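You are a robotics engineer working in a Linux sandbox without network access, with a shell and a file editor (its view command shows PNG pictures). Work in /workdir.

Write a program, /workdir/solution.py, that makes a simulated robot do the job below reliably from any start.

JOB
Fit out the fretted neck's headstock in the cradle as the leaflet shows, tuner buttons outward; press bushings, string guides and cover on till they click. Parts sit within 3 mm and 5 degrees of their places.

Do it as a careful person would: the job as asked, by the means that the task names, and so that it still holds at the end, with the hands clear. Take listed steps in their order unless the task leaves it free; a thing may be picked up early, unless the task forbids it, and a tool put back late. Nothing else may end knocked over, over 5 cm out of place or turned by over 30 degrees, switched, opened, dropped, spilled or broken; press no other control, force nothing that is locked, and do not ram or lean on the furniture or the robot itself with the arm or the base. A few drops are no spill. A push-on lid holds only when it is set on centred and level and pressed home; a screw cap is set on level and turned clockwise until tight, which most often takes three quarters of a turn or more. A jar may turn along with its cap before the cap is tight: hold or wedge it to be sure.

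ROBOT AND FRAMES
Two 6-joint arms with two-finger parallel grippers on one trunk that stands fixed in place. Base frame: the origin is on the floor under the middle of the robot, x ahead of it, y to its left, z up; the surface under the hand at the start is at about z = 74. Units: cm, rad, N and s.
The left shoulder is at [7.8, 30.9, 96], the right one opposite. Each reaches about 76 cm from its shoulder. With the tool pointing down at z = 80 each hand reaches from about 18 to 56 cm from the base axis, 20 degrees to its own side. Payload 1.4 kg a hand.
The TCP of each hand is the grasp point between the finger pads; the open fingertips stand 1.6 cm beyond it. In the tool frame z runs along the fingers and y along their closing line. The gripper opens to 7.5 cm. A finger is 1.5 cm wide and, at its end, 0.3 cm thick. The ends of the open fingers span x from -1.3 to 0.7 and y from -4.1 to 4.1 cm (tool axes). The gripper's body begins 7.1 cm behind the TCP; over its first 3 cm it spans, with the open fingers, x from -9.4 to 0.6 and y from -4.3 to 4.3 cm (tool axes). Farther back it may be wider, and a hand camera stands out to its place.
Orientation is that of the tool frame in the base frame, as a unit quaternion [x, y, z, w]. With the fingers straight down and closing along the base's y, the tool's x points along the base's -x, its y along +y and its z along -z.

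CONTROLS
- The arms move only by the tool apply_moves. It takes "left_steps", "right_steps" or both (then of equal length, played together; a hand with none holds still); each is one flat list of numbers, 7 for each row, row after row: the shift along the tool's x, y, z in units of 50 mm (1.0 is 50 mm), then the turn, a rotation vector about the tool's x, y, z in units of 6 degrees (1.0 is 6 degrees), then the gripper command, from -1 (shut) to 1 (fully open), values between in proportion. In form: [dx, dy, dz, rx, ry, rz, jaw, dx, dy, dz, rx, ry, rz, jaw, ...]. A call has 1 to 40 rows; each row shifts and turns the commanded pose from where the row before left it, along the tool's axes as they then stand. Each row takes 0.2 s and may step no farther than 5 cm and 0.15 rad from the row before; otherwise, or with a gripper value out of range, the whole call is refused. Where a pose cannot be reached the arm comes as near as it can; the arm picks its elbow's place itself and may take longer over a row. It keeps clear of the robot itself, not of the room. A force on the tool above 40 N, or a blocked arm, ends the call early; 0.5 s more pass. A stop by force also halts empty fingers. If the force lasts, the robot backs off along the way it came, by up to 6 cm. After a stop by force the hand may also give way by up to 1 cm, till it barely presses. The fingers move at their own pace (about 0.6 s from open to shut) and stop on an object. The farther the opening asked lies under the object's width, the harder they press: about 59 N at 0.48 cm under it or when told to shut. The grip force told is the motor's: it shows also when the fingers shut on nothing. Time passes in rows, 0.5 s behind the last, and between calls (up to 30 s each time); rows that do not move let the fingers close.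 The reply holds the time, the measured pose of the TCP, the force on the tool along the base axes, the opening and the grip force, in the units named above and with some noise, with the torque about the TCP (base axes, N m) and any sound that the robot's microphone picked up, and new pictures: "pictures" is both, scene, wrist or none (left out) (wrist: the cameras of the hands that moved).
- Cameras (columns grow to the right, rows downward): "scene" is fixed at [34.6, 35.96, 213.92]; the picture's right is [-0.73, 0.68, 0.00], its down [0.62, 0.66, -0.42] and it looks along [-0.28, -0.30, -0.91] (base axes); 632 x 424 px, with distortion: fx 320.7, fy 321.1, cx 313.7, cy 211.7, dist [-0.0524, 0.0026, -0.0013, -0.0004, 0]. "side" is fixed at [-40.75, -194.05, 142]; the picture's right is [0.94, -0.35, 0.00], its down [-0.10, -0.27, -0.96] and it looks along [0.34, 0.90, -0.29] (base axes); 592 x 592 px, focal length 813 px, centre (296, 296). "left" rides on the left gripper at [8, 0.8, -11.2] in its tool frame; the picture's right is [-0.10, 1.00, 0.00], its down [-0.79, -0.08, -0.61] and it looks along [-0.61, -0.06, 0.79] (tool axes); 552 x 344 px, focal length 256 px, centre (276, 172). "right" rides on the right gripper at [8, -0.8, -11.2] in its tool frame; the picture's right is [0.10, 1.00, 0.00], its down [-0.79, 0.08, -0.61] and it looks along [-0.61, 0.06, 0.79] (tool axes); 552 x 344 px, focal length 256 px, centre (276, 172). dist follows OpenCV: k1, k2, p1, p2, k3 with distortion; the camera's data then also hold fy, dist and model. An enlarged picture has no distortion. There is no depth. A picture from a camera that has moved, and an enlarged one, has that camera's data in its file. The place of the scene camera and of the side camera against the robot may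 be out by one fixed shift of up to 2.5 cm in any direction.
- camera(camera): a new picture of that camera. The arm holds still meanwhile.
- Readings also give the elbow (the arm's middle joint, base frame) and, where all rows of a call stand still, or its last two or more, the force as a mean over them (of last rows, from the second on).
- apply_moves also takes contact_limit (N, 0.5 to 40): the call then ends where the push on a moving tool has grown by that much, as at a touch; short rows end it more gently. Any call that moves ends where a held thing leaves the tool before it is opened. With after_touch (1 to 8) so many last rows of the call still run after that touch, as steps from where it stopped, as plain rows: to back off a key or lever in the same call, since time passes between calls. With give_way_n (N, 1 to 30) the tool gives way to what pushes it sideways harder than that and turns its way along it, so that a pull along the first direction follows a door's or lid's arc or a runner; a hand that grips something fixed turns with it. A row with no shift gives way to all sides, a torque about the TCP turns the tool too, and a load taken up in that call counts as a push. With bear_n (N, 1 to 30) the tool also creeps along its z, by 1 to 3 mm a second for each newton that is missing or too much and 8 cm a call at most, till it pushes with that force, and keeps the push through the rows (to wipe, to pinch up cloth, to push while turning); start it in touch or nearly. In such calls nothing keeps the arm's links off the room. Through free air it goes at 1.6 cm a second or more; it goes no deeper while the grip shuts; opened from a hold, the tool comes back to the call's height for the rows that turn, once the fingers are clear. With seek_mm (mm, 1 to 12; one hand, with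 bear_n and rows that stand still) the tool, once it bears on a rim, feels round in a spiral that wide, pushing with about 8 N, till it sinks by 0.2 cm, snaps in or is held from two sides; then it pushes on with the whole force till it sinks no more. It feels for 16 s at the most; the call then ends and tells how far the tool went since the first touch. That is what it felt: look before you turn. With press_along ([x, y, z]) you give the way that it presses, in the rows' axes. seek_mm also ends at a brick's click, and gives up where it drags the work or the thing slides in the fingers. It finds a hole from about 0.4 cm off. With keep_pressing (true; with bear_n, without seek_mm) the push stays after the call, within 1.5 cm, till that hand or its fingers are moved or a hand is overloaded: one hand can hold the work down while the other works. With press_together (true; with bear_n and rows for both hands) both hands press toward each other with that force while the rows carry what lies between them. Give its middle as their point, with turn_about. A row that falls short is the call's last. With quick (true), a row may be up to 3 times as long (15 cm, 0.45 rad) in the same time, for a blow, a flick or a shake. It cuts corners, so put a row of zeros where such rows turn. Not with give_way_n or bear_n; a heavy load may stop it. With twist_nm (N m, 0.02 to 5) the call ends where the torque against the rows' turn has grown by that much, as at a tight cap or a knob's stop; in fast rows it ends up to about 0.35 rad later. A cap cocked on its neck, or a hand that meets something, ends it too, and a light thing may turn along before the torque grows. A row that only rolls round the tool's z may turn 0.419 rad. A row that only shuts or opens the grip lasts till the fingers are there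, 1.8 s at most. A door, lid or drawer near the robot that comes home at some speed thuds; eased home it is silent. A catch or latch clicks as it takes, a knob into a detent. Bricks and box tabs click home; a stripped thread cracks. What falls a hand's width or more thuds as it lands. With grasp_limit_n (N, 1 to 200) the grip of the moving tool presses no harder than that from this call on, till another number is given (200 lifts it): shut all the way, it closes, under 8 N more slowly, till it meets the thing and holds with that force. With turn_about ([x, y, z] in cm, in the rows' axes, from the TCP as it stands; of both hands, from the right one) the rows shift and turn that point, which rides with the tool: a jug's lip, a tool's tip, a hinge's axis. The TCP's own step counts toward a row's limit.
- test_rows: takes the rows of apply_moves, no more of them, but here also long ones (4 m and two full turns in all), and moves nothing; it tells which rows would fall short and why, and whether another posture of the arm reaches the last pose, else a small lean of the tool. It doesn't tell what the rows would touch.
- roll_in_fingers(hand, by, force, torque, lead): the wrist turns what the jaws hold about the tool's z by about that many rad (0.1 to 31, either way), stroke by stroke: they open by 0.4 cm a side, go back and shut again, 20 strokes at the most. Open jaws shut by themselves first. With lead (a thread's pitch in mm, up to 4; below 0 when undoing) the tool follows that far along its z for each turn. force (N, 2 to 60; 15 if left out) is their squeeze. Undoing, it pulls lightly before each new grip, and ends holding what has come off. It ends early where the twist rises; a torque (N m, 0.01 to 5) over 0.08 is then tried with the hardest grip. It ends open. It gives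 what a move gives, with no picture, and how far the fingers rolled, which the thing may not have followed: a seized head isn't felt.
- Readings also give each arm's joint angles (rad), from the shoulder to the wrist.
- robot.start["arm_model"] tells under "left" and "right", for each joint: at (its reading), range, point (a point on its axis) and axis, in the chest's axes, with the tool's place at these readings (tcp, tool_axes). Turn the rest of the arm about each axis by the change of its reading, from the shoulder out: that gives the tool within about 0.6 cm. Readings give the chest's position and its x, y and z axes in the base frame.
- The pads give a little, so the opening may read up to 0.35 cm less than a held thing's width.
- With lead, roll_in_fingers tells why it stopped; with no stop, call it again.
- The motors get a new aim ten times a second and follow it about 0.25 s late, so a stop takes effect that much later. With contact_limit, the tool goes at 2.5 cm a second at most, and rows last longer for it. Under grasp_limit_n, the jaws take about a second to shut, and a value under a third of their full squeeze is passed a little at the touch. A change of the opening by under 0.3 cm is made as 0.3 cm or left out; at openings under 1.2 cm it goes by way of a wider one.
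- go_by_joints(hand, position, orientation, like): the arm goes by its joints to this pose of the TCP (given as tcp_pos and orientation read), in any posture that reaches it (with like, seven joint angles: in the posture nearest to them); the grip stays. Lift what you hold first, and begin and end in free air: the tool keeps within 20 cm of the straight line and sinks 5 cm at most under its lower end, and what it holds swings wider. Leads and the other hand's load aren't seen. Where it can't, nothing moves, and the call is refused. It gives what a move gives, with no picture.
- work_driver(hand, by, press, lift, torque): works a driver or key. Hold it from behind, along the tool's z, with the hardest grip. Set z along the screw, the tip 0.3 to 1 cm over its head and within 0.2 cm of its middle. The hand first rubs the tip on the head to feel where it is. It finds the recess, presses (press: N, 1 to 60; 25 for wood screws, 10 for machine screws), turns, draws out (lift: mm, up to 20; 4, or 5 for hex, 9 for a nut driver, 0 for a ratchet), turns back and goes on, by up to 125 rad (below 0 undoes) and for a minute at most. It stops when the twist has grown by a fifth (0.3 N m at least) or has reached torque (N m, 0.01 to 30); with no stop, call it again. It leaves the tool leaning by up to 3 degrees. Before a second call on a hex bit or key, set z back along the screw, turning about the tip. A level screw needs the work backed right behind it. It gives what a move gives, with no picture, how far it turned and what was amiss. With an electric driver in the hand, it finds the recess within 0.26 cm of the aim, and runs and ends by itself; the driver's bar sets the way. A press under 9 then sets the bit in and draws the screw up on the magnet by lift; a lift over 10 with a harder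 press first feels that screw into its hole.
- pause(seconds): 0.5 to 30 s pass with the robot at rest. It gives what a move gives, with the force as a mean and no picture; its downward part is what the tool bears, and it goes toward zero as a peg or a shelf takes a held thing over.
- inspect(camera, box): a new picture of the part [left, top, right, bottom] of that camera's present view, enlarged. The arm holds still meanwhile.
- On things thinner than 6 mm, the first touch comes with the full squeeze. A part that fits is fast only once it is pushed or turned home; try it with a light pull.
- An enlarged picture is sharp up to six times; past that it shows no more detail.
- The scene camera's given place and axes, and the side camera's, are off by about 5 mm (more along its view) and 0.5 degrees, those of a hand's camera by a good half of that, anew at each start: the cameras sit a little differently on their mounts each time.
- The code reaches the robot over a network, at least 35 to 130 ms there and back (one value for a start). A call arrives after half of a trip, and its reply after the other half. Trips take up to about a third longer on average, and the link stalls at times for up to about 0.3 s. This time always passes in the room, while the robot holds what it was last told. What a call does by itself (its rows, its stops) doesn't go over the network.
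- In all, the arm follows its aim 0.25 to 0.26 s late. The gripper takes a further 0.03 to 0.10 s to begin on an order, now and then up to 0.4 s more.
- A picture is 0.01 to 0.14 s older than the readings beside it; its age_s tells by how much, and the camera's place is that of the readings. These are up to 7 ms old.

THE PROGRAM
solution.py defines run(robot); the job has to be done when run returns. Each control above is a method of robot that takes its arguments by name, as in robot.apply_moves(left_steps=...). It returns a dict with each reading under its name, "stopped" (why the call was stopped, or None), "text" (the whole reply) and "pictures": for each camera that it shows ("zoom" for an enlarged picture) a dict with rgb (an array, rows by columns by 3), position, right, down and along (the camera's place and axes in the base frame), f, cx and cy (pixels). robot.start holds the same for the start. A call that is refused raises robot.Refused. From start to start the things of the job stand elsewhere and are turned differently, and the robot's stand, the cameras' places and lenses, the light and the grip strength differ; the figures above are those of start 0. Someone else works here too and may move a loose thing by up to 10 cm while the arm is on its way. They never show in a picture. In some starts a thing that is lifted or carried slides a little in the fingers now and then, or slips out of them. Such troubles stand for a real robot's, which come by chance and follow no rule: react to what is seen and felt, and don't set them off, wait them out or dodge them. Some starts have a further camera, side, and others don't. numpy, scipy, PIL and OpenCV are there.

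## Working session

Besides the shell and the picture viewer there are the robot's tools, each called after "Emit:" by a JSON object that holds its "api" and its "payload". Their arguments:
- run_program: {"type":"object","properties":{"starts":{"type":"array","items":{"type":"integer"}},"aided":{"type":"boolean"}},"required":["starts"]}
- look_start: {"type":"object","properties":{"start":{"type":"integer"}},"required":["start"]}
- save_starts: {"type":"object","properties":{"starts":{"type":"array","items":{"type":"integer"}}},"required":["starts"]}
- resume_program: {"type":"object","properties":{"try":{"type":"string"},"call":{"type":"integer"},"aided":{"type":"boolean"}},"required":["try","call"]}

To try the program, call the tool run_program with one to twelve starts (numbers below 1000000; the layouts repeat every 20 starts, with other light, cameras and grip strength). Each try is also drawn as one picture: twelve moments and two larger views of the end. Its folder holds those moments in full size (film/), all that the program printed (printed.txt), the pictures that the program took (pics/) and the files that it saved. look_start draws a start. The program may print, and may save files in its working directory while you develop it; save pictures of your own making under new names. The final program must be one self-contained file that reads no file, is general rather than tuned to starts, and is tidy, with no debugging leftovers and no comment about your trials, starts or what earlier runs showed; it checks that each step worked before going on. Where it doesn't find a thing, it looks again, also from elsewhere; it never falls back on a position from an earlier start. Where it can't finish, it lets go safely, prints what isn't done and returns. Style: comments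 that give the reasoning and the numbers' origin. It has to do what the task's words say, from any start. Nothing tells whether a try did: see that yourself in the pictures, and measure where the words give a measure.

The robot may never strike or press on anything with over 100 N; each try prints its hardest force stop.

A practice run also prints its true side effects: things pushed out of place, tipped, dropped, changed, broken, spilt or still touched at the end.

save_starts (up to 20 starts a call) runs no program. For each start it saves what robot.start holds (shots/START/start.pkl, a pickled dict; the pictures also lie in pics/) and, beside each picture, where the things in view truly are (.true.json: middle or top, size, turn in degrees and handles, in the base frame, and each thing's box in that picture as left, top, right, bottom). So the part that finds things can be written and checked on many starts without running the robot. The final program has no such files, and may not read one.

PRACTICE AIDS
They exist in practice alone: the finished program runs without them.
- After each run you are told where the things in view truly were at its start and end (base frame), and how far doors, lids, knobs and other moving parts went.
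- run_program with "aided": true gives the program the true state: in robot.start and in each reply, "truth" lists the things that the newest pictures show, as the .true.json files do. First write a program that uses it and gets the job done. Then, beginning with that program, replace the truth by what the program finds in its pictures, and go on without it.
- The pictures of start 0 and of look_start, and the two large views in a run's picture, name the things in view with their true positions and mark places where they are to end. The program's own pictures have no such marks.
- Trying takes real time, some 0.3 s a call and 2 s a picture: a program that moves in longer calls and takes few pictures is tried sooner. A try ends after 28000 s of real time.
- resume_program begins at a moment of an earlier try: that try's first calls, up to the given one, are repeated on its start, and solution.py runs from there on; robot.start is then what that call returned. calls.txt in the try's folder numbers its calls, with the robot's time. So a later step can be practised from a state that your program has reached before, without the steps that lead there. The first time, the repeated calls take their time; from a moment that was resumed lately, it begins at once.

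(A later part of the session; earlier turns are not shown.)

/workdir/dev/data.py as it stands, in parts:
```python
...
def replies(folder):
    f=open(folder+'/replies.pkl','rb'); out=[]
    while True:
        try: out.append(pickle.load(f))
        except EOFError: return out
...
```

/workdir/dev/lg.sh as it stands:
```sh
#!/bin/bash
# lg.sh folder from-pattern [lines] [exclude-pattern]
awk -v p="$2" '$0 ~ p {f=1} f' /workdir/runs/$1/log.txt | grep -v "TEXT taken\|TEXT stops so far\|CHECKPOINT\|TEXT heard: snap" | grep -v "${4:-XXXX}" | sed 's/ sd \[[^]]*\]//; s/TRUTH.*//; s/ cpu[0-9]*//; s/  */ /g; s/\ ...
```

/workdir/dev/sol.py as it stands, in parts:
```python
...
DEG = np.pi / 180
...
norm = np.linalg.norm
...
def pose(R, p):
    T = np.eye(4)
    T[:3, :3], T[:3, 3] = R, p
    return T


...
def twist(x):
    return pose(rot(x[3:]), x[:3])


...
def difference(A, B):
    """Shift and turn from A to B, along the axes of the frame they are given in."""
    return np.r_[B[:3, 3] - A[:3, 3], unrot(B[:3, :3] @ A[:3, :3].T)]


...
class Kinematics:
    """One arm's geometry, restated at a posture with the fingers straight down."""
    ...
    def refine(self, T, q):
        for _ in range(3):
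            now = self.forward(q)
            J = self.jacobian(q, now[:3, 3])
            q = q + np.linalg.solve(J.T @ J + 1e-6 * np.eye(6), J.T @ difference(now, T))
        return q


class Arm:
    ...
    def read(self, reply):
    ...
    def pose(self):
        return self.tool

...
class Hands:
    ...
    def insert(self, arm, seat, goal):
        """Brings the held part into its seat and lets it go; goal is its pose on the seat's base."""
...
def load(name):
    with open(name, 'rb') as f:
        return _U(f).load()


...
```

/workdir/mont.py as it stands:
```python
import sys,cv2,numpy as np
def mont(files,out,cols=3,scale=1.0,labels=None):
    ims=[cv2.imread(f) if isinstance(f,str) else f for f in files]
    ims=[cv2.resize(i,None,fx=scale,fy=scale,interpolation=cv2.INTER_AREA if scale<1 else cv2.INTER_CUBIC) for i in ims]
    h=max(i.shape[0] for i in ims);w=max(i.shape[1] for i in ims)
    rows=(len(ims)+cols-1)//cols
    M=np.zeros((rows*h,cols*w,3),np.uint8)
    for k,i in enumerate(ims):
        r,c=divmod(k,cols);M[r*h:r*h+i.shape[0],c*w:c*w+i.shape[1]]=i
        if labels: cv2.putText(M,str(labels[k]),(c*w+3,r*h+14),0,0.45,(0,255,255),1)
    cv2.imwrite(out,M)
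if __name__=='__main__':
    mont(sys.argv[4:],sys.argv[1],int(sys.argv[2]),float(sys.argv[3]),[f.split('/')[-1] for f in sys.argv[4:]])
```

```bash
cd /workdir && dev/lg.sh 021_start10 "PLAN neck" 24 "XXX" | cut -c1-140; echo; dev/lg.sh 021_start8 "p264.*REVIEW neck" 40 "move \|creep\|grip\|watch\|confirm\|sound MH" | sed 's/\] got \[/ > /' | cut -c1-135 | awk '/PLAN bushing/{exit} {print}'; echo;  dev/lg.sh 021_start8 "INSERT string guide" 60 "move \|grip\|confirm" | sed 's/\] got \[/ > /' | cut -c1-135
```

```text
p159 PLAN neck [37.8 -30.9 75.4] right cost 6.4 hold 0 yaw -89 pitch 5 open 5.8 seat [0. 0. 3.]
p159 grip right 5.80 -> 5.82
p161 confirm [37.8 -30.95 75.36] in tool [0.52 -1.02 5.24] 
p161 move right [37.64 -31.05 78.41] lean16 miss [0.32 -0.03 0.45] in 4
p163 confirm [37.8 -30.94 75.36] in tool [0.55 -0.99 3.22] 
p163 move right [37.63 -31.04 76.6 ] lean16 miss [0.26 -0.04 2.19] in 1
p165 confirm [37.8 -30.94 75.37] in tool [0.51 -0.99 3.22] 
p165 creep [0. 83.2 0. -48.9 -6.7 9.4] got [-34.9 12.3 -8. 12.3 -59.6 11.1] tcp [-0.096 -0.104 -0.075] in 8 left [0. 82.4 0. -52.3 -11.4 10.
p167 confirm [37.8 -30.94 75.36] in tool [0.48 -0.95 3.2 ] 
p167 creep [0. 82.9 0. -49.1 -14.9 9.8] got [-55.8 48.1 -47. 64.7 -93.2 34.3] tcp [-0.039 -0.226 -0.203] in 8 left [0. 77.5 0. -46.5 -25.3 9
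p169 confirm [37.79 -30.94 75.36] in tool [0.44 -0.8 3.11] 
p169 STOPPED stopped in row 4 (right hand): the force on the tool passed its limit at 40 N (the readings are from after the stop); the comma
p169 HALT the right arm: stopped in row 4 (right hand): the force on the tool passed its limit at 40 N (the readings are from after the stop
p169 RECOVER None
p169 move right [37.59 -31.12 79.32] lean13 miss [0.41 -0.18 0.51] in 1
p170 follow_up neck [37.47 -4.63 73.95]
p171 follow_up block [54.3 21.52 73.98]
p171 REVIEW neck
p171 seats DDDDDD-----------
p171 REVIEW MH
p173 failed MH left s0.11 n44 z3.2
p173 sound MH [-3.8 -2.4] 0.50 xy [-0.08 -0.039] h 0.017 tilt 0.4 turn 0.1 
p173 failed MH left s0.27 n72 z5.1
p173 sound MH [0. -2.4] 0.53 xy [-0.003 0.029] h -0.030 tilt 0.2 turn 0.4 

p264 REVIEW neck
p266 failed neck left s0.79 n461 z6.5
p266 sound neck [0. 0.] 0.82 xy [-0.026 -0.007] h 0.853 tilt 0.5 turn 0.2 
p266 seats DDDDDD-----------
p266 PLAN neck [47.6 -23.6 79. ] right cost 5.7 hold 1 yaw -269 pitch -25 open 5.8 seat [0. 0. 3.]
p275 held [-0.17 0. 0.31] tilt 0.2
p275 INSERT neck [0. 0. 3.]
p277 observe xy [-0.056 0.111] h 3.783 tilt 0.4 
p279 observe xy [0.083 0.141] h 3.177 tilt 0.5 
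p281 observe xy [0.123 0.181] h 3.278 tilt 0.7 
p283 observe xy [0.164 0.123] h 3.232 tilt 0.7 
p283 push 2.0 0 [0. 17.3 0. -0. 0. 0.  > 1. 15.8 0.1 0.2 0.6 0. ] tcp [-0.211 -0.039 -0.616] in 2
p285 observe xy [-0.064 0.037] h 2.532 tilt 0.4 
p285 push 4.0 0.0 [-0.3 11.5 16.2 -33.2 2.4 0.9 > -0.8 15.2 6.9 -31.2 -0.7 -0.1] tcp [0.197 0.043 -0.899] in 2
p287 observe xy [0.117 0.117] h 1.738 tilt 0.2 
p287 push 4.0 0.0 [-0.1 11.1 15.3 -23.3 3.1 1.4 > 1.4 11.7 12.6 -28.5 -0.3 1.1] tcp [-0. 0.058 -0.84 ] in 2
p289 observe xy [0.111 0.128] h 0.974 tilt 0.4 turn 0.1 
p289 push 4.0 0.0 [-0.2 14.6 7.5 -15.3 3.5 1.6 > -1.4 5.8 8.4 -14.6 10.6 1.5] tcp [0.029 -0.224 -0.343] in 4
p291 observe xy [0.156 -0.045] h 0.611 tilt 0.7 
p291 push 4.0 0.0 [2.3 18.8 -7.7 2.2 -0.5 2.6 > 4.4 11.2 -20.2 19.7 -0.5 1.2] tcp [0.017 0.186 0.009] in 2
p293 observe xy [0.123 0.03 ] h 0.704 tilt 0.4 turn 0.1 
p293 push 4.0 0.008 [2.5 11.9 8.1 -13.6 4.4 5.8 > 10.7 18.4 3.6 -3.3 45.3 18.5] tcp [-0.141 -0.191 -0.315] in 5
p295 observe xy [-0.036 -0.136] h -0.015 tilt 0.8 turn 0.2 
p295 let go
p297 sound neck [0. 0.] 0.82 xy [-0.157 0.008] h 0.231 tilt 0.3 turn 0.4 
p297 SETBACK the neck is not in its seat [47.022 2.589 77.012]
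p297 RECOVER [47.022 2.589 77.012]
p298 follow_up neck [46.9 2.51 77.21]
p299 follow_up block [47.93 21.81 73.98]
p299 REVIEW neck
p299 seats DDDDDD-----------
p300 PLAN neck [47.7 -23.8 78.5] right cost 5.8 hold 1 yaw -268 pitch -25 open 5.8 seat [0. 0. 3.]
p309 held [-0.17 0. 0.29] tilt 0.7
p309 INSERT neck [0. 0. 3.]
p311 observe xy [0.09 0.171] h 3.910 tilt 0.6 
p313 observe xy [-0.087 0.153] h 2.956 tilt 0.4 
p315 observe xy [0.098 0.081] h 2.902 tilt 0.0 
p315 push 2.0 0 [0. 10.9 0. -0. 0. -0.  > -0.7 10.2 1.5 -1.8 -0. -0.5] tcp [-0.128 -0.093 -0.437] in 2
p317 observe xy [-0.022 0.015] h 2.399 tilt 0.5 turn 0.1 
p317 push 4.0 0.0 [-0.6 9.6 22. -40.9 0.1 -2.  > -0.4 17. 8.5 -42.4 -0.6 -9.3] tcp [0.376 0.123 -1.05 ] in 2

p519 INSERT string guide [-1.9 -1.2 0.6]
p519 watch from [31. 23. 90.7] worker eye [36.5 -7. 87.5] [47.48 0.26 82.4 ] lean32
p521 observe xy [-0.217 0.17 ] h 2.440 tilt 0.7 
p523 observe xy [-0.294 0.046] h 1.072 tilt 0.4 
p523 creep [0. 0. 0. -15.4 10.9 -2.4 > -0.3 -0.4 -1.2 -15. -0.8 -1. ] tcp [0.282 0.254 0.196] in 8 left [0. 0. 0. 1.1 13. -3.3]
p525 observe xy [-0.095 0.311] h 1.286 tilt 0.6 
p525 creep [0. 0. 0. -3.7 15.7 -3.8 > -1.3 0.7 -0.5 -3.6 10.6 0.2] tcp [0.235 -0.173 0.025] in 5 left [0. 0. 0. 0.6 -0.1 0. ]
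p527 observe xy [0.049 0.156] h 1.333 tilt 0.7 
p527 creep [0. 0. 0. -3.2 4.9 -1.2 > -2.4 -0.8 -1.2 -1.2 -2.3 -0.8] tcp [0.069 0.031 0.083] in 8 left [0. 0. 0. -0.6 4.9 -1.2]
p529 observe xy [-0.028 0.281] h 1.408 tilt 0.9 
p529 creep [0. 0. 0. -3.9 12.4 -3.1 > 2.7 -0.3 0.7 -2.5 16. 1.8] tcp [0.138 -0.131 0.023] in 8 left [0. 0.1 0. -2.3 1. -0.2]
p531 observe xy [0.103 0.044] h 1.440 tilt 1.1 
p531 creep [0. 1. 0. -5.9 -1.3 0.5 > -2.2 3. 1. -7.7 -5.7 -0.8] tcp [0.082 0.051 -0.105] in 5 left [0. 0. 0. 0.8 -1.1 0.3]
p531 push 2.0 0 [0. 17.8 0. -0. -0. 0.  > 0.5 8.9 0.2 -0.1 -0. -0.3] tcp [-0.129 -0.053 -0.448] in 5
p533 observe xy [-0.047 0.085] h 0.906 tilt 0.7 
p533 push 2.0 0.008 [0. 9.8 0. -0. 0. -0.  > 0.2 1.2 -0.2 -3.3 0.8 0.9] tcp [0.052 0.041 -0.019] in 6
p535 observe xy [-0.03 0.103] h 0.908 tilt 0.7 
p535 push 2.0 0.016 [0. 9.7 0. -0. 0. -0.  > 0. 1.2 -0.3 -4.6 0.7 0.8] tcp [0.077 0.061 -0.007] in 6
p537 observe xy [0.012 0.133] h 0.908 tilt 0.8 
p539 observe xy [-0.251 0.052] h 1.120 tilt 0.3 
p539 creep [0. 0. 0. -14.5 9.9 -2.3 > -0.4 -0.6 0.2 -17. 8.5 1.1] tcp [0.411 0.083 0.189] in 8 left [0. 0. 0. 2.6 -0.2 0. ]
p541 observe xy [0.162 0.135] h 1.314 tilt 1.1 
p541 push 2.0 0 [0. 17.2 0. -0. 0. -0.  > -0.3 7.5 0.5 -1.8 -0.7 -1.6] tcp [-0.061 -0.062 -0.376] in 5
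p543 observe xy [0.053 0.062] h 0.942 tilt 0.7 
p543 push 2.0 0.008 [0. 10. 0. -0. 0. -0. > -0.1 1.3 0.1 -7. 0. -0.6] tcp [0.116 0.069 -0.001] in 6
p545 observe xy [0.141 0.126] h 0.939 tilt 1.0 
p545 push 2.0 0.016 [0. 8.8 0. 0. 0. -0.  > -1.1 2.3 1. -10.9 0.3 0.8] tcp [0.176 0.067 -0.034] in 6
p547 observe xy [0.291 0.225] h 0.940 tilt 1.3 
p549 observe xy [0.097 0.185] h 1.432 tilt 0.8 
p549 creep [0. 0.1 0. -2.1 4.7 -1.2 > -1.6 2.5 0.2 -3.7 -5. -1.1] tcp [0.045 0.018 -0.096] in 8 left [0. 0. 0. 1.9 4.7 -1.3]
p551 observe xy [0.079 0.253] h 1.320 tilt 1.1 
p551 creep [0. 0. 0. 1. 8.1 -2.2 > 1.7 -0.4 -0.4 1.7 9.5 0.7] tcp [0.049 -0.1 0.016] in 3 left [0. 0. 0. -0.3 1.4 -0.4]
p553 observe xy [0.136 0.077] h 1.334 tilt 0.8 
p553 creep [0. 0. 0. -2. -1. 0.3 > 1.1 -0.3 0.8 -3.2 0.9 0.2] tcp [0.018 0.06 0.019] in 5 left [0. 0. 0. 0.4 1. -0.3]
p555 observe xy [0.159 0.092] h 1.360 tilt 0.9 
p555 push 2.0 0 [0. 18.6 0. -0. -0. 0.  > 1.2 8.6 -0. -1.4 -0.3 -1.3] tcp [-0.11 0.006 -0.414] in 5
p557 observe xy [0.067 0.022] h 0.967 tilt 0.5 
p557 push 2.0 0.008 [0. 10.6 0. -0. -0. 0.  > 0. 0.8 0.3 -3.7 -0.2 0.6] tcp [0.041 0.07 -0.01 ] in 6
p559 observe xy [0.126 0.064] h 0.959 tilt 0.6 
p559 push 2.0 0.016 [0. 9.8 0. -0. -0. 0.  > -1.7 1.9 0.1 -11.4 0.2 -0.7] tcp [0.224 0.081 0.01 ] in 6
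p561 observe xy [0.313 0.193] h 0.958 tilt 1.0 
p563 observe xy [-0.109 0.027] h 1.248 tilt 0.0 
p563 creep [0. 0. 0. -11.8 4.5 -1.  > 1.5 -1.1 -0.2 -9.9 9.3 -0.1] tcp [0.245 0.103 0.162] in 6 left [0. 0. 0. -0.6 0.5 -0.1]
p565 observe xy [0.171 0.054] h 1.385 tilt 0.7 
p565 creep [0. 0. 0. -2.1 -3. 0.9 > 0.8 -0.1 0.2 2.2 0.4 -0. ] tcp [-0.05 0.02 -0.013] in 8 left [0. 0. 0. -3.4 -0.7 0.3]
p567 observe xy [0.113 0.012] h 1.370 tilt 0.6 
p567 creep [0. 0. 0. -5.3 -3. 0.9 > -0. 0.3 -0.1 -4.1 -1.9 0.6] tcp [0.049 0.093 0.027] in 2 left [0. 0. 0. -0.8 -0.4 0.1]
p569 observe xy [0.164 0.117] h 1.420 tilt 0.7 
p569 push 2.0 0 [0. 19.7 0. -0. -0. 0.  > -0.9 9.6 -0.2 -1.1 -1.1 -0.3] tcp [-0.09 -0.049 -0.466] in 5
p571 observe xy [0.067 0.036] h 0.974 tilt 0.3 
p571 push 2.0 0.008 [0. 10.7 0. -0. -0. 0.  > 0.5 1.1 -1.8 -3.5 0.4 0.8] tcp [0.084 0.112 0.032] in 6
p573 observe xy [0.161 0.163] h 0.972 tilt 0.5 
p573 push 2.0 0.016 [0. 9.2 0. 0. 0. -0.  > -1.2 2.6 -1.4 -6.5 0.4 0.2] tcp [0.178 0.045 -0.016] in 6
p575 observe xy [0.292 0.204] h 0.974 tilt 0.8 
p575 SETBACK the string guide did not go in
p575 RECOVER None
p575 SETBACK the string guide cannot be set down as it is held
p575 RECOVER None
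p575 SETBACK the string guide cannot be set down as it is held
p575 RECOVER None
```

```bash
cd /workdir && python3 mont.py v/a.png 3 0.6 runs/021_start8/ov/{532,533,556,557,570,571}.jpg runs/021_start10/ov/{160,164,165}.jpg
```

```text
(no output)
```

View /workdir/v/a.png

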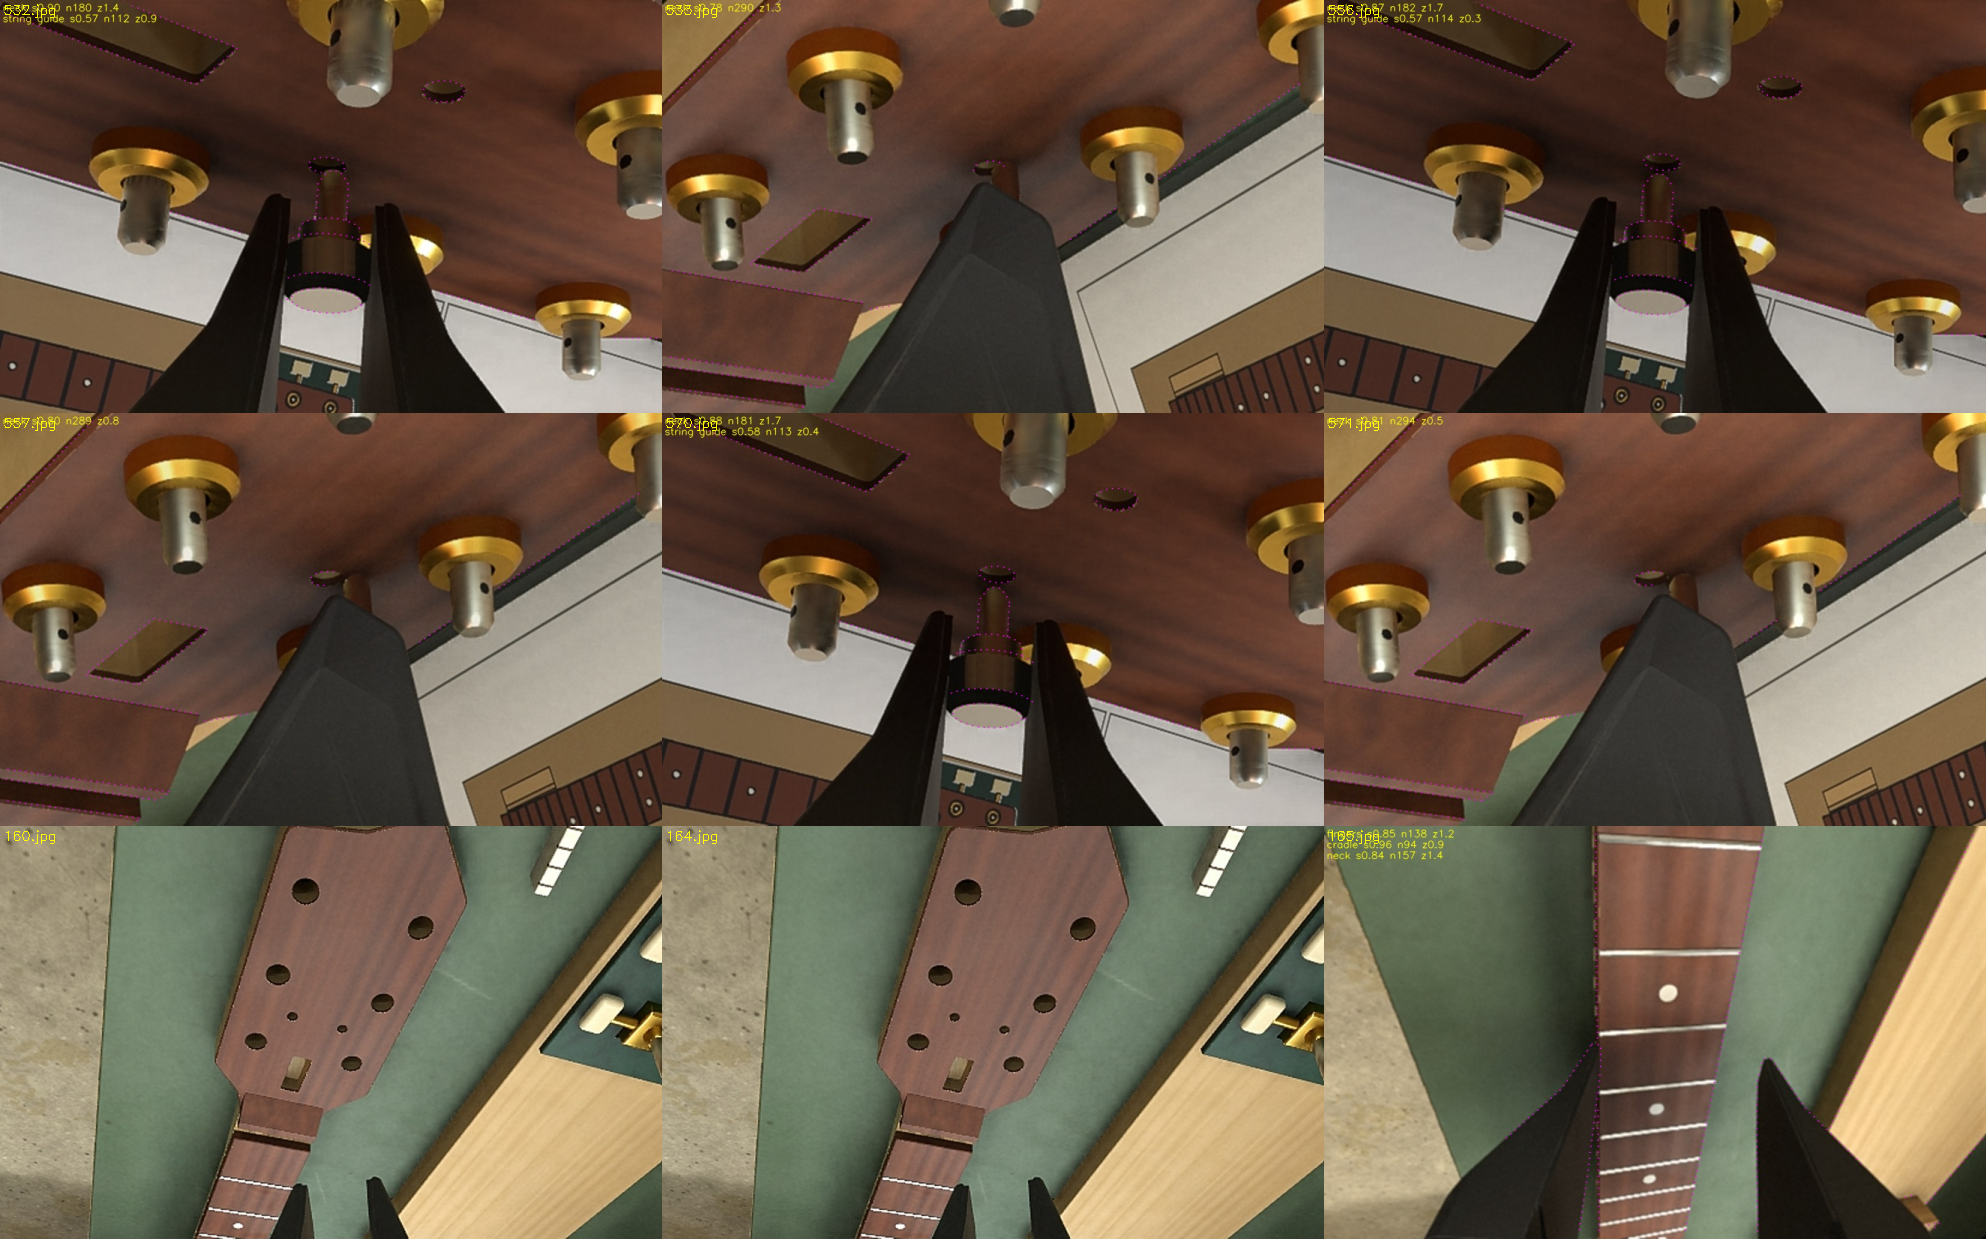

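```bash
cd /workdir && grep -n "SETBACK\|HALT\|PLAN\|CHECK \|TEXT.*reach\|TEXT.*short" runs/021_start9/log.txt | sed 's/ cpu[0-9]*//; s/machine head/MH/; s/  */ /g' | cut -c1-200 | head -50
```

```text
48:[c116 p50] PLAN MH [27.2 14.4 74.8] left cost 0.0 hold 0 yaw 330 pitch 0 open 1.6 seat [3.8 2.4 2. ]
75:[c166 p68] CHECK MH done
77:[c166 p68] PLAN MH [38.7 36.2 74.8] left cost 0.1 hold 0 yaw 60 pitch 5 open 1.6 seat [0. 2.4 2. ]
106:[c221 p87] CHECK MH done
108:[c221 p87] PLAN MH [33.8 11.9 74.8] left cost 0.1 hold 0 yaw 300 pitch 10 open 1.6 seat [ 3.8 -2.4 2. ]
133:[c271 p103] CHECK MH done
135:[c271 p103] PLAN MH [29.6 36.4 74.8] left cost 0.2 hold 0 yaw 45 pitch 5 open 1.6 seat [-3.8 2.4 2. ]
160:[c327 p118] CHECK MH done
162:[c327 p118] PLAN MH [28.3 24.2 74.8] left cost 0.3 hold 0 yaw 315 pitch 15 open 1.6 seat [ 0. -2.4 2. ]
189:[c380 p135] CHECK MH done
191:[c380 p135] PLAN MH [52.5 37.4 74.8] left cost 1.0 hold 0 yaw 285 pitch 20 open 1.6 seat [-3.8 -2.4 2. ]
223:[c445 p157] CHECK MH done
239:[c451 p159] PLAN MH [44.8 4. 77. ] left cost 0.2 hold 0 yaw 345 pitch 10 open 1.6 seat [0. 2.4 2. ]
261:[c512 p172] TEXT left hand out of reach, approached as far as the arm can: row 2 (row 2: the arm would meet the other arm; short by 2.2 cm and 0.105 rad)
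262:[c513 p172] SETBACK the left arm fell short
286:[c546 p177] PLAN MH [27.3 8.2 74.8] left cost 0.1 hold 0 yaw 300 pitch 10 open 1.6 seat [-3.8 2.4 2. ]
314:[c606 p195] CHECK MH done
316:[c606 p195] PLAN MH [50.1 3.4 76.6] left cost 0.5 hold 0 yaw 330 pitch 20 open 1.6 seat [-3.8 -2.4 2. ]
347:[c664 p215] CHECK MH done
363:[c670 p217] PLAN MH [50.2 6.7 76.9] left cost 1.0 hold 0 yaw 30 pitch 20 open 1.6 seat [ 0. -2.4 2. ]
393:[c722 p235] CHECK MH done
409:[c728 p237] PLAN MH [50.5 3.9 76.9] left cost 0.5 hold 0 yaw 330 pitch 20 open 1.6 seat [ 0. -2.4 2. ]
438:[c788 p256] CHECK MH done
444:[c813 p267] PLAN MH [49.6 7.2 77.1] left cost 0.3 hold 0 yaw 330 pitch 15 open 1.6 seat [ 0. -2.4 2. ]
473:[c867 p286] CHECK MH done
479:[c895 p298] PLAN MH [43.9 7.1 77.1] left cost 0.1 hold 0 yaw 330 pitch 5 open 1.6 seat [0. 2.4 2. ]
506:[c939 p315] CHECK MH done
522:[c945 p317] PLAN neck [ 34. -31.3 75.4] right cost 5.6 hold 1 yaw -268 pitch -25 open 5.8 seat [0. 0. 3.]
533:[c963 p324] SETBACK no clear way for the right arm
564:[c997 p329] PLAN MH [44.1 10.8 76.3] left cost 0.3 hold 0 yaw 0 pitch 5 open 1.6 seat [3.8 2.4 2. ]
594:[c1056 p348] CHECK MH done
603:[c1084 p362] PLAN MH [49.6 7.2 77.1] left cost 0.3 hold 0 yaw 330 pitch 15 open 1.6 seat [ 0. -2.4 2. ]
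634:[c1139 p381] CHECK MH done
640:[c1167 p393] PLAN MH [44. 3.3 77.1] left cost 0.1 hold 0 yaw 330 pitch 10 open 1.6 seat [-3.8 2.4 2. ]
672:[c1241 p413] CHECK MH done
690:[c1267 p423] PLAN MH [49.7 11. 77.1] left cost 0.1 hold 0 yaw 330 pitch 10 open 1.6 seat [ 3.8 -2.4 2. ]
716:[c1311 p438] CHECK MH done
722:[c1336 p449] PLAN MH [49.6 3.5 77.1] left cost 0.5 hold 0 yaw 330 pitch 20 open 1.6 seat [-3.8 -2.4 2. ]
751:[c1396 p466] CHECK MH done
767:[c1402 p468] PLAN MH [49.8 3.1 76.7] left cost 0.8 hold 0 yaw 0 pitch 20 open 1.6 seat [-3.8 -2.4 2. ]
793:[c1447 p483] CHECK MH done
797:[c1464 p490] PLAN MH [44. 10.8 77.1] left cost 0.1 hold 0 yaw 330 pitch 0 open 1.6 seat [3.8 2.4 2. ]
824:[c1512 p507] CHECK MH done
831:[c1540 p519] PLAN MH [44. 3.3 77.1] left cost 0.2 hold 0 yaw 315 pitch 10 open 1.6 seat [-3.8 2.4 2. ]
865:[c1606 p542] CHECK MH done
881:[c1612 p544] PLAN MH [43.2 10.2 76.6] left cost 0.1 hold 0 yaw 0 pitch 0 open 1.6 seat [3.8 2.4 2. ]
883:[c1616 p545] SETBACK the MH is not where it was [43.171 10.204 76.635]
896:[c1634 p551] PLAN MH [49.9 3.4 77. ] left cost 0.4 hold 0 yaw 330 pitch 20 open 1.6 seat [-3.8 -2.4 2. ]
927:[c1692 p572] CHECK MH done
943:[c1698 p574] PLAN neck [ 33.9 -31.2 75.4] right cost 5.6 hold 1 yaw -268 pitch -25 open 5.8 seat [0. 0. 3.]
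```

```bash
cd /workdir && grep -n -B22 -A6 -m1 "HALT something" runs/021_start14/log.txt | grep -v "TEXT taken\|stops so far: [0-9]*$" | sed 's/ cpu[0-9]*//; s/ sd \[[^]]*\]//; s/TRUTH.*//; s/  */ /g' | cut -c1-220
```

```text
601-[c960 p320] push 2.0 0 [ 0. 4. 4.6 -8.6 0. 0. ] got [ 0.5 1.3 -2.4 1.4 2.5 1. ] tcp [ 0.021 -0.008 0.002] in 5
603-[c961 p320] bear 8 got [0.7 5.8 0.2 0.9 0.4 0.4] tcp [-0.108 -0.024 -0.245] in 1 F [-1.8, 1.2, 12.7] clicks 1
605-[c962 p320] bear 14 got [-0.2 2.9 1.5 -0.2 2.7 -0.1] tcp [-0.063 0.075 -0.175] in 1 F [-2.0, 2.2, 18.7] clicks 1
607-[c963 p320] bear 19 got [ 0.4 4.3 -0. 1.5 0.6 0.1] tcp [-0.107 0.012 -0.202] in 1 F [-2.9, 1.6, 26.1] clicks 1
609-[c964 p320] bear 24 got [-0.1 13.3 2.2 0.4 2.3 1. ] tcp [-0.257 0.144 -0.66 ] in 1 F [-3.3, 1.3, 29.2] clicks 2
612-[c966 p320] move left [52.76 10.87 90.62] lean24 miss [ 0.87 -0.33 10.72] in 1
613-[c966 p320] pressed left True
614-[c968 p322] sound bushing [0. 2.4] 0.72 xy [ 0.03 -0.015] h 0.008 tilt 0.6 turn 0.0 
615-[c968 p322] CHECK bushing done
616-[c968 p322] CHECKPOINT 968 time None
617-[c968 p322] PLAN bushing [33.4 16.7 74.8] left cost 0.3 hold 0 yaw 345 pitch 15 open 2.5 seat [-3.8 2.4 0.6]
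619-[c969 p322] grip left 2.50 -> 2.48
621:[c971 p322] HALT something holds the left arm back
622-[c971 p322] RECOVER None
626-[c975 p322] HALT something holds the left arm back
627-[c975 p322] RECOVER None
```

```bash
cd /workdir && sed -n 596,630p runs/021_start14/log.txt | grep -v "stops so far: [0-9]*$" | cut -c1-260 | grep -v "bear\|push" ; grep -n "HALT the left" runs/021_start14/log.txt runs/021_start11/log.txt | cut -c1-300; cat > /tmp/r.py <<'EOF'
import sys; sys.path.insert(0,'/workdir/dev')
from data import *
np.set_printoptions(precision=3, suppress=True, linewidth=170)
f=open('/workdir/runs/%s/replies.pkl'%sys.argv[1],'rb'); a,b=int(sys.argv[2]),int(sys.argv[3]); side=sys.argv[4]
while True:
    try: n,name,kw,r=pickle.load(f)
    except EOFError: break
    if a<=n<=b and name in('apply_moves','go_by_joints'):
        rows=np.reshape(kw.get(side+'_steps',[0]*7),(-1,7))
        print(n,name,len(rows),'sum',(rows[:,:3].sum(0)*5).round(2),(rows[:,3:6].sum(0)*6).round(1),'tcp',r[side+'_tcp_pos'],'F',r[side+'_contact_force'],'q',r[side+'_joint angles'],r['stopped'], [l for l in r['text'].split('\n') if not l.startswith(('left_','right_','chest','time_s','stops so'))])
EOF
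python3 /tmp/r.py 021_start14 960 972 left | cut -c1-420
```

```text
[c966 p320 cpu82]     move left [52.76 10.87 90.62] lean24 miss [ 0.87 -0.33 10.72] in 1
[c966 p320 cpu82]   pressed left True
[c968 p322 cpu82]   sound bushing [0.  2.4] 0.72 xy [ 0.03  -0.015] h 0.008 tilt 0.6 turn 0.0 sd [0.052 0.036 0.041 1.136 1.219 0.   ] TRUTH tuner bushing [50.4, 11.8, 78.3] yaw 4.0 tilt 0
[c968 p322 cpu82] CHECK bushing done
[c968 p322 cpu82] CHECKPOINT 968 time None
[c968 p322 cpu82] PLAN bushing [33.4 16.7 74.8] left cost 0.3 hold 0 yaw 345 pitch 15 open 2.5 seat [-3.8  2.4  0.6]
[c969 p322 cpu82]   grip left 2.50 -> 2.48
[c971 p322 cpu82] HALT something holds the left arm back
[c971 p322 cpu82] RECOVER None
[c975 p322 cpu82] HALT something holds the left arm back
[c975 p322 cpu82] RECOVER None
runs/021_start14/log.txt:511:[c882 p302 cpu80] HALT the left arm: stopped in row 4 (left hand): the arm was blocked (hand on something outside); the commanded pose is now the measured one
runs/021_start14/log.txt:564:[c927 p312 cpu81] HALT the left arm: stopped in row 4 (left hand): the arm was blocked (hand on something outside); the commanded pose is now the measured one
runs/021_start11/log.txt:629:[c1088 p375 cpu89] HALT the left arm: stopped in row 4 (left hand): the arm was blocked (hand on something outside); the commanded pose is now the measured one
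960 apply_moves 2 sum [-1.94  0.05 -2.98] [-0.4 -3.4  0.1] tcp [50.28, 11.72, 80.75] F [-8.3, 3.7, 1.6] q [0.389, 0.881, 0.0, 1.237, 0.782, 1.534, -0.096] None ["left joints allow a turn about the tool's z of: [1.92, -2.094]"]
961 apply_moves 4 sum [ 3.63 -0.13  3.45] [ 0.4  7.1 -0.3] tcp [50.16, 11.73, 80.49] F [-1.8, 1.2, 12.7] q [0.389, 0.887, 0.0, 1.237, 0.782, 1.536, -0.096] None ["left joints allow a turn about the tool's z of: [1.92, -2.094]"]
962 apply_moves 4 sum [ 1.91 -0.09  2.  ] [ 0.2  3.9 -0.1] tcp [50.11, 11.81, 80.32] F [-2.0, 2.2, 18.7] q [0.389, 0.89, 0.0, 1.239, 0.782, 1.538, -0.096] None ["left joints allow a turn about the tool's z of: [1.92, -2.094]"]
963 apply_moves 4 sum [ 1.52 -0.03  1.61] [ 0.1  3.1 -0.1] tcp [49.99, 11.84, 80.12] F [-2.9, 1.6, 26.1] q [0.389, 0.895, 0.0, 1.239, 0.784, 1.538, -0.096] None ["left joints allow a turn about the tool's z of: [1.92, -2.094]"]
964 apply_moves 4 sum [ 1.44 -0.08  1.62] [ 0.2  3.  -0. ] tcp [49.73, 11.98, 79.46] F [-3.3, 1.3, 29.2] q [0.389, 0.908, 0.0, 1.241, 0.784, 1.541, -0.096] None ["left joints allow a turn about the tool's z of: [1.92, -2.094]", 'heard: snap']
965 apply_moves 4 sum [-7.33  0.34 -8.13] [ -1.2 -15.3   0.2] tcp [53.02, 10.67, 87.59] F [-0.3, 0.8, -1.9] q [0.387, 0.754, 0.0, 1.211, 0.754, 1.538, -0.096] None ["left joints allow a turn about the tool's z of: [1.92, -2.094]"]
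966 apply_moves 10 sum [-6.64  0.31 -9.77] [ -0.9 -12.2   0.3] tcp [53.95, 10.35, 101.37] F [-6.5, 2.3, -2.4] q [0.386, 0.513, 0.0, 1.152, 0.787, 1.536, -0.096] None ["left joints allow a turn about the tool's z of: [1.92, -2.094]"]
969 apply_moves 3 sum [0. 0. 0.] [0. 0. 0.] tcp [53.97, 10.36, 101.38] F [-9.0, 2.6, -3.4] q [0.386, 0.513, 0.0, 1.15, 0.787, 1.536, -0.096] None ["left joints allow a turn about the tool's z of: [1.92, -2.094]"]
971 apply_moves 22 sum [22.58 -0.78 -0.61] [ -5.1   9.5 -13.8] tcp [38.06, 14.62, 84.57] F [4.4, -1.6, -2.0] q [0.438, 0.187, 0.0, 2.224, 0.227, 1.602, 0.201] None ["left joints allow a turn about the tool's z of: [2.269, -1.92]"]
972 apply_moves 4 sum [-6.19 -0.87 -2.78] [  2.3 -14.   -0.4] tcp [41.11, 13.34, 90.42] F [3.0, -1.5, -0.3] q [0.435, 0.051, 0.0, 2.224, 0.133, 1.602, 0.202] None ["left joints allow a turn about the tool's z of: [2.269, -1.92]"]
```

```bash
cd /workdir && for s in 8 10 11 14; do echo == $s; grep -v TEXT runs/021_start$s/log.txt | grep -B4 "pressed" | grep "bear\|move\|HALT\|pressed" | sed 's/ cpu[0-9]*//; s/got \[[^]]*\]//; s/  */ /g' | awk '/pressed/{print last2, "|", last1, "|", $NF; next} {last2=last1; last1=$0}' | sed 's/move [a-z]* \[[^]]*\]//; s/the commanded.*one//' | cut -c1-220; done; python3 /tmp/r.py 021_start14 877 885 left | cut -c1-150;  python3 /tmp/r.py 021_start14 922 930 left | cut -c1-150
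```

```text
== 8
[c1051 p367] bear 14 tcp [-0.036 -0.096 -0.248] in 1 F [4.7, -3.8, 18.9] clicks 1 | [c1053 p367]  lean4 miss [-0.02 0.15 -0.35] in 1 | True
[c1134 p394] bear 24 tcp [-0.096 0.011 -0.339] in 1 F [3.9, -3.8, 30.0] clicks 2 | [c1136 p394]  lean10 miss [-0.04 0.11 -0.47] in 1 | True
[c1210 p417] bear 19 tcp [-0.101 -0.079 -0.274] in 1 F [-1.7, 0.7, 23.0] clicks 3 | [c1212 p417]  lean15 miss [ 0. 0.09 -0.57] in 1 | True
[c1291 p445] bear 19 tcp [-0.195 0.029 -0.397] in 1 F [3.6, -1.5, 23.9] clicks 4 | [c1293 p445]  lean15 miss [-0.18 0.18 -0.8 ] in 1 | True
[c1386 p474] bear 19 tcp [-0.242 0.025 -0.428] in 1 F [-1.4, 0.1, 24.1] clicks 5 | [c1388 p474]  lean20 miss [-0.14 0.13 -0.89] in 1 | True
[c1485 p505] bear 14 tcp [-0.201 -0.056 -0.397] in 1 F [1.5, -2.0, 20.2] clicks 6 | [c1487 p505]  lean25 miss [-0.2 0.26 -1.42] in 1 | True
== 10
[c663 p232] bear 19 tcp [-0.203 0.107 -0.32 ] in 1 F [0.9, 0.3, 23.4] clicks 1 | [c665 p232]  lean19 miss [-0.05 0.06 -0.12] in 1 | True
[c761 p260] bear 19 tcp [-0.24 0.153 -0.329] in 1 F [-1.2, 1.0, 25.1] clicks 2 | [c763 p260]  lean24 miss [-0.18 0.05 -0.28] in 1 | True
[c873 p292] bear 19 tcp [-0.077 -0.066 -0.169] in 1 F [-5.2, -2.6, 25.2] clicks 1 | [c875 p292]  lean24 miss [-0.29 -0.18 -1.07] in 1 | True
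[c976 p320] bear 19 tcp [-0.215 0.104 -0.37 ] in 1 F [-1.0, 0.2, 24.3] clicks 3 | [c978 p320]  lean30 miss [-0.02 0.06 0.17] in 1 | True
[c1096 p354] bear 19 tcp [-0.148 0.09 -0.333] in 1 F [-5.6, 3.8, 25.8] clicks 4 | [c1098 p354]  lean35 miss [-0.04 0.03 -0.19] in 1 | True
[c1193 p385] bear 14 tcp [-0.11 0.038 -0.279] in 1 F [-0.5, 0.5, 20.9] clicks 5 | [c1195 p385]  lean35 miss [-0.31 0.19 -0.86] in 1 | True
[c1321 p418] bear 14 tcp [-0.072 -0.001 -0.275] in 1 F [-3.0, 2.9, 19.4] clicks 6 | [c1323 p418]  lean36 miss [-0.21 0.15 -0.43] in 1 | True
[c1513 p461] bear 14 tcp [-0.134 -0.095 -0.175] in 1 F [-1.9, -1.8, 19.9] clicks 2 | [c1515 p461]  lean30 miss [-0.15 -0.07 -0.48] in 1 | True
[c1596 p484] bear 14 tcp [-0.142 0.029 -0.304] in 1 F [-3.6, 2.0, 19.0] clicks 7 | [c1598 p484]  lean35 miss [-0.03 0.11 -0.17] in 1 | True
== 11
[c701 p239] bear 19 tcp [-0.033 -0.023 -0.215] in 1 F [0.5, -0.1, 22.6] clicks 1 | [c703 p239]  lean5 miss [-0.13 0.1 -0.09] in 1 | True
[c785 p268] bear 24 tcp [-0.108 0.056 -0.322] in 1 F [4.9, -4.0, 28.5] clicks 2 | [c787 p268]  lean5 miss [-0.26 0.17 -0.14] in 1 | True
[c868 p297] bear 19 tcp [-0.017 -0.054 -0.224] in 1 F [-3.3, 1.7, 22.2] clicks 3 | [c870 p297]  lean5 miss [-0.04 0.12 -0.27] in 1 | True
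[c948 p324] bear 19 tcp [-0.148 0.054 -0.314] in 1 F [0.0, -1.1, 23.0] clicks 4 | [c950 p324]  lean9 miss [ 0.01 0. -0.19] in 1 | True
[c1016 p349] bear 19 tcp [-0.13 -0.032 -0.269] in 1 F [0.8, 0.1, 22.6] clicks 5 | [c1018 p349]  lean9 miss [-0.16 0.16 -0.3 ] in 1 | True
[c1088 p375] HALT the left arm: stopped in row 4 (left hand): the arm was blocked (hand on something outside);  | [c1090 p375]  lean15 miss [-0.48 0.44 -1.75] in 1 | False
[c1115 p381] bear 19 tcp [-0.216 0.062 -0.369] in 1 F [-2.6, 1.2, 26.1] clicks 6 | [c1117 p381]  lean14 miss [-0.12 0.29 -1.47] in 1 | True
[c1450 p458] bear 14 tcp [-0.108 0.003 -0.221] in 1 F [-0.4, -0.6, 18.2] clicks 1 | [c1452 p458]  lean10 miss [ 0.02 -0.06 -0.04] in 1 | True
== 14
[c771 p273] bear 19 tcp [-0.066 0.053 -0.184] in 1 F [0.0, -0.9, 23.9] clicks 1 | [c773 p273]  lean9 miss [-0.34 0.14 -0.17] in 1 | True
[c882 p302] HALT the left arm: stopped in row 4 (left hand): the arm was blocked (hand on something outside);  | [c884 p302]  lean15 miss [-0.42 0.07 -1.17] in 1 | False
[c927 p312] HALT the left arm: stopped in row 4 (left hand): the arm was blocked (hand on something outside);  | [c929 p312]  lean13 miss [-0.1 0.04 -0.05] in 1 | False
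[c964 p320] bear 24 tcp [-0.257 0.144 -0.66 ] in 1 F [-3.3, 1.3, 29.2] clicks 2 | [c966 p320]  lean24 miss [ 0.87 -0.33 10.72] in 1 | True
877 apply_moves 2 sum [-1.68  0.01 -2.68] [-0.3 -3.   0.2] tcp [49.92, 11.95, 80.72] F [0.4, -0.5, 2.4] q [0.382, 0.845, 0.0, 1.309, 0.728, 1.517, -0.
878 apply_moves 4 sum [ 3.79 -0.09  3.36] [ 0.4  7.3 -0.3] tcp [49.79, 11.98, 80.47] F [3.6, -1.4, 11.2] q [0.382, 0.848, 0.0, 1.312, 0.726, 1.518, -0
879 apply_moves 4 sum [ 2.03 -0.05  1.9 ] [ 0.1  4.  -0.1] tcp [49.76, 12.09, 80.27] F [-1.8, 1.2, 17.8] q [0.38, 0.852, 0.0, 1.314, 0.724, 1.52, -0.1
880 apply_moves 4 sum [1.61 0.02 1.58] [ 0.1  3.3 -0.1] tcp [49.62, 12.14, 80.08] F [-1.5, 0.7, 23.9] q [0.382, 0.853, 0.0, 1.318, 0.723, 1.522, -0.11
881 apply_moves 4 sum [ 1.55 -0.08  1.54] [0.1 3.1 0. ] tcp [49.41, 12.28, 79.51] F [2.3, -1.9, 28.9] q [0.38, 0.864, 0.0, 1.323, 0.721, 1.524, -0.112
882 apply_moves 4 sum [ 1.26 -0.    1.57] [ 0.1  2.6 -0.1] tcp [49.88, 12.02, 80.62] F [-1.3, 0.4, 6.9] q [0.382, 0.845, 0.0, 1.314, 0.721, 1.52, -0.1
883 apply_moves 2 sum [ 0.01 -0.24  0.01] [ 0.2  0.6 -0.3] tcp [49.88, 11.96, 80.66] F [-2.9, 0.9, 4.9] q [0.382, 0.843, 0.0, 1.314, 0.723, 1.52, -0.1
884 apply_moves 8 sum [-0.81 -0.12 -3.  ] [-0. -0. -0.] tcp [49.47, 12.02, 82.55] F [6.1, -2.2, 1.0] q [0.384, 0.838, 0.0, 1.244, 0.834, 1.52, -0.11] 
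922 apply_moves 2 sum [ 0.24 -0.01  0.24] [ 0.   0.5 -0. ] tcp [50.15, 11.75, 80.56] F [1.9, -0.8, 12.8] q [0.386, 0.881, 0.0, 1.244, 0.777, 1.522, -0
923 apply_moves 2 sum [-1.96  0.02 -3.  ] [-0.3 -3.4  0.2] tcp [50.2, 11.72, 80.72] F [-5.4, 2.7, 2.7] q [0.386, 0.88, 0.0, 1.243, 0.78, 1.522, -0.106
924 apply_moves 4 sum [ 3.62 -0.09  3.49] [ 0.4  7.1 -0.2] tcp [50.07, 11.79, 80.46] F [1.2, 0.2, 13.9] q [0.386, 0.883, 0.0, 1.244, 0.778, 1.524, -0.
925 apply_moves 4 sum [ 1.93 -0.03  1.98] [ 0.1  3.9 -0.1] tcp [50.01, 11.82, 80.29] F [0.3, -1.0, 20.5] q [0.386, 0.887, 0.0, 1.244, 0.778, 1.525, -0
926 apply_moves 4 sum [ 1.49 -0.03  1.61] [ 0.1  3.1 -0.1] tcp [49.91, 11.89, 80.07] F [-3.0, 2.0, 27.1] q [0.386, 0.892, 0.0, 1.246, 0.778, 1.527, -0
927 apply_moves 4 sum [ 1.47 -0.04  1.64] [ 0.1  3.  -0.1] tcp [50.17, 11.8, 80.67] F [-1.7, 1.1, 5.8] q [0.384, 0.881, 0.0, 1.239, 0.784, 1.524, -0.1
928 apply_moves 2 sum [-0.39 -0.22 -0.46] [ 0.  -0.5 -0.3] tcp [50.19, 11.7, 80.77] F [-4.6, 3.4, 2.9] q [0.386, 0.881, 0.0, 1.237, 0.784, 1.525, -0.1
929 apply_moves 8 sum [-0.79 -0.16 -3.02] [-0.1 -0.1  0. ] tcp [50.09, 11.73, 83.74] F [4.9, -1.0, 2.2] q [0.386, 0.852, 0.0, 1.168, 0.894, 1.524, -0.
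```

```bash
cd /workdir && cat > /tmp/b.py <<'EOF'
import sys,re; sys.path.insert(0,'/workdir/dev')
from data import *
np.set_printoptions(precision=2, suppress=True, linewidth=190)
out=[]
for s in (8,10,11,14):
    log=open('/workdir/runs/021_start%d/log.txt'%s).read().split('\n')
    bears={int(re.match(r'\[c(\d+)',l).group(1)):l for l in log if ' bear ' in l or 'HALT the' in l and 'blocked' in l}
    st=pickle.load(open('/workdir/shots/%d/start.pkl'%s,'rb')) if os.path.exists('/workdir/shots/%d/start.pkl'%s) else pickle.load(open('/workdir/shots/0/start.pkl','rb'))
    kins={d:Kinematics(st['arm_model'][d],np.round(st['chest position'])) for d in('left','right')}
    f=open('/workdir/runs/021_start%d/replies.pkl'%s,'rb'); R={}
    while True:
        try: n,name,kw,r=pickle.load(f); R[n]=(name,kw,r)
        except EOFError: break
    for n in sorted(bears):
        side='left' if 'left_steps' in R[n][1] else 'right'
        P=lambda r:pose(Rotation.from_quat(r[side+'_orientation']).as_matrix(),r[side+'_tcp_pos'])
        if n-1 not in bears: T=P(R[n-1][2])
        for row in np.reshape(R[n][1][side+'_steps'],(-1,7)): T=T@twist(np.r_[row[:3]*5,row[3:6]*6*DEG])
        r=R[n][2]; rr=R[n-1][2] if r['stopped'] else r
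        q=np.array(rr[side+'_joint angles'])[kins[side].MOVING]; d=difference(P(rr),T)
        aim=kins[side].refine(T,kins[side].refine(T,q))
        out.append((norm(d[:3]),s,n,'lead %.1f rot %.2f'%(norm(d[:3]),norm(d[3:])),(aim-q).round(2),'Fz',r[side+'_contact_force'][2],'BLOCKED' if r['stopped'] else '','snap' if 'snap' in r['text'] else '',re.findall(r'bear \d+',bears[n])))
for o in sorted(out,key=lambda o:o[0])[-24:]: print(*o[1:])
EOF
python3 /tmp/b.py
```

```text
10 1513 lead 10.0 rot 0.25 [-0.    0.12  0.07  0.06 -0.02  0.01] Fz 19.9  snap ['bear 14']
8 1485 lead 10.4 rot 0.27 [-0.    0.12  0.07  0.08 -0.02 -0.01] Fz 20.2  snap ['bear 14']
10 975 lead 10.4 rot 0.26 [-0.    0.12  0.06  0.07  0.    0.  ] Fz 19.0   ['bear 14']
10 663 lead 10.5 rot 0.27 [-0.    0.15  0.07  0.05 -0.   -0.  ] Fz 23.4  snap ['bear 19']
11 1115 lead 10.6 rot 0.27 [-0.    0.14  0.08  0.05  0.01 -0.  ] Fz 26.1  snap ['bear 19']
11 1086 lead 10.6 rot 0.27 [ 0.    0.14  0.08  0.05  0.01 -0.  ] Fz 23.7   ['bear 19']
14 964 lead 10.8 rot 0.27 [-0.    0.16  0.09  0.02  0.01 -0.  ] Fz 29.2  snap ['bear 24']
8 1291 lead 10.9 rot 0.28 [ 0.    0.14  0.08  0.05  0.01 -0.  ] Fz 23.9  snap ['bear 19']
14 881 lead 11.0 rot 0.28 [ 0.    0.16  0.08  0.04  0.02 -0.01] Fz 28.9   ['bear 24']
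8 1210 lead 11.1 rot 0.28 [-0.    0.14  0.09  0.05  0.01 -0.  ] Fz 23.0  snap ['bear 19']
14 927 lead 11.4 rot 0.28 [-0.    0.17  0.09  0.02  0.02 -0.01] Fz 5.8 BLOCKED  []
10 873 lead 11.5 rot 0.29 [-0.    0.15  0.08  0.06 -0.02  0.01] Fz 25.2  snap ['bear 19']
10 1596 lead 11.5 rot 0.29 [-0.    0.13  0.07  0.09 -0.04  0.  ] Fz 19.0  snap ['bear 14']
10 1095 lead 11.6 rot 0.29 [-0.    0.13  0.07  0.09  0.    0.  ] Fz 18.4   ['bear 14']
10 1321 lead 11.6 rot 0.29 [-0.    0.13  0.07  0.1  -0.01  0.  ] Fz 19.4  snap ['bear 14']
10 761 lead 11.6 rot 0.30 [-0.    0.15  0.07  0.07  0.01  0.  ] Fz 25.1  snap ['bear 19']
8 1134 lead 11.7 rot 0.29 [-0.    0.16  0.09  0.03  0.02 -0.  ] Fz 30.0  snap ['bear 24']
10 1193 lead 11.8 rot 0.29 [-0.    0.13  0.06  0.1  -0.01  0.  ] Fz 20.9  snap ['bear 14']
8 1386 lead 12.1 rot 0.31 [-0.    0.14  0.09  0.07 -0.   -0.  ] Fz 24.1  snap ['bear 19']
11 1087 lead 12.9 rot 0.33 [-0.    0.17  0.11  0.05  0.01 -0.  ] Fz 28.0   ['bear 24']
14 882 lead 13.0 rot 0.33 [-0.    0.19  0.1   0.04  0.02 -0.01] Fz 6.9 BLOCKED  []
10 976 lead 13.0 rot 0.33 [-0.    0.16  0.08  0.1   0.    0.01] Fz 24.3  snap ['bear 19']
10 1096 lead 14.6 rot 0.37 [-0.    0.16  0.09  0.11  0.    0.  ] Fz 25.8  snap ['bear 19']
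11 1088 lead 15.0 rot 0.38 [-0.    0.2   0.12  0.05  0.02 -0.  ] Fz 5.8 BLOCKED  []
```

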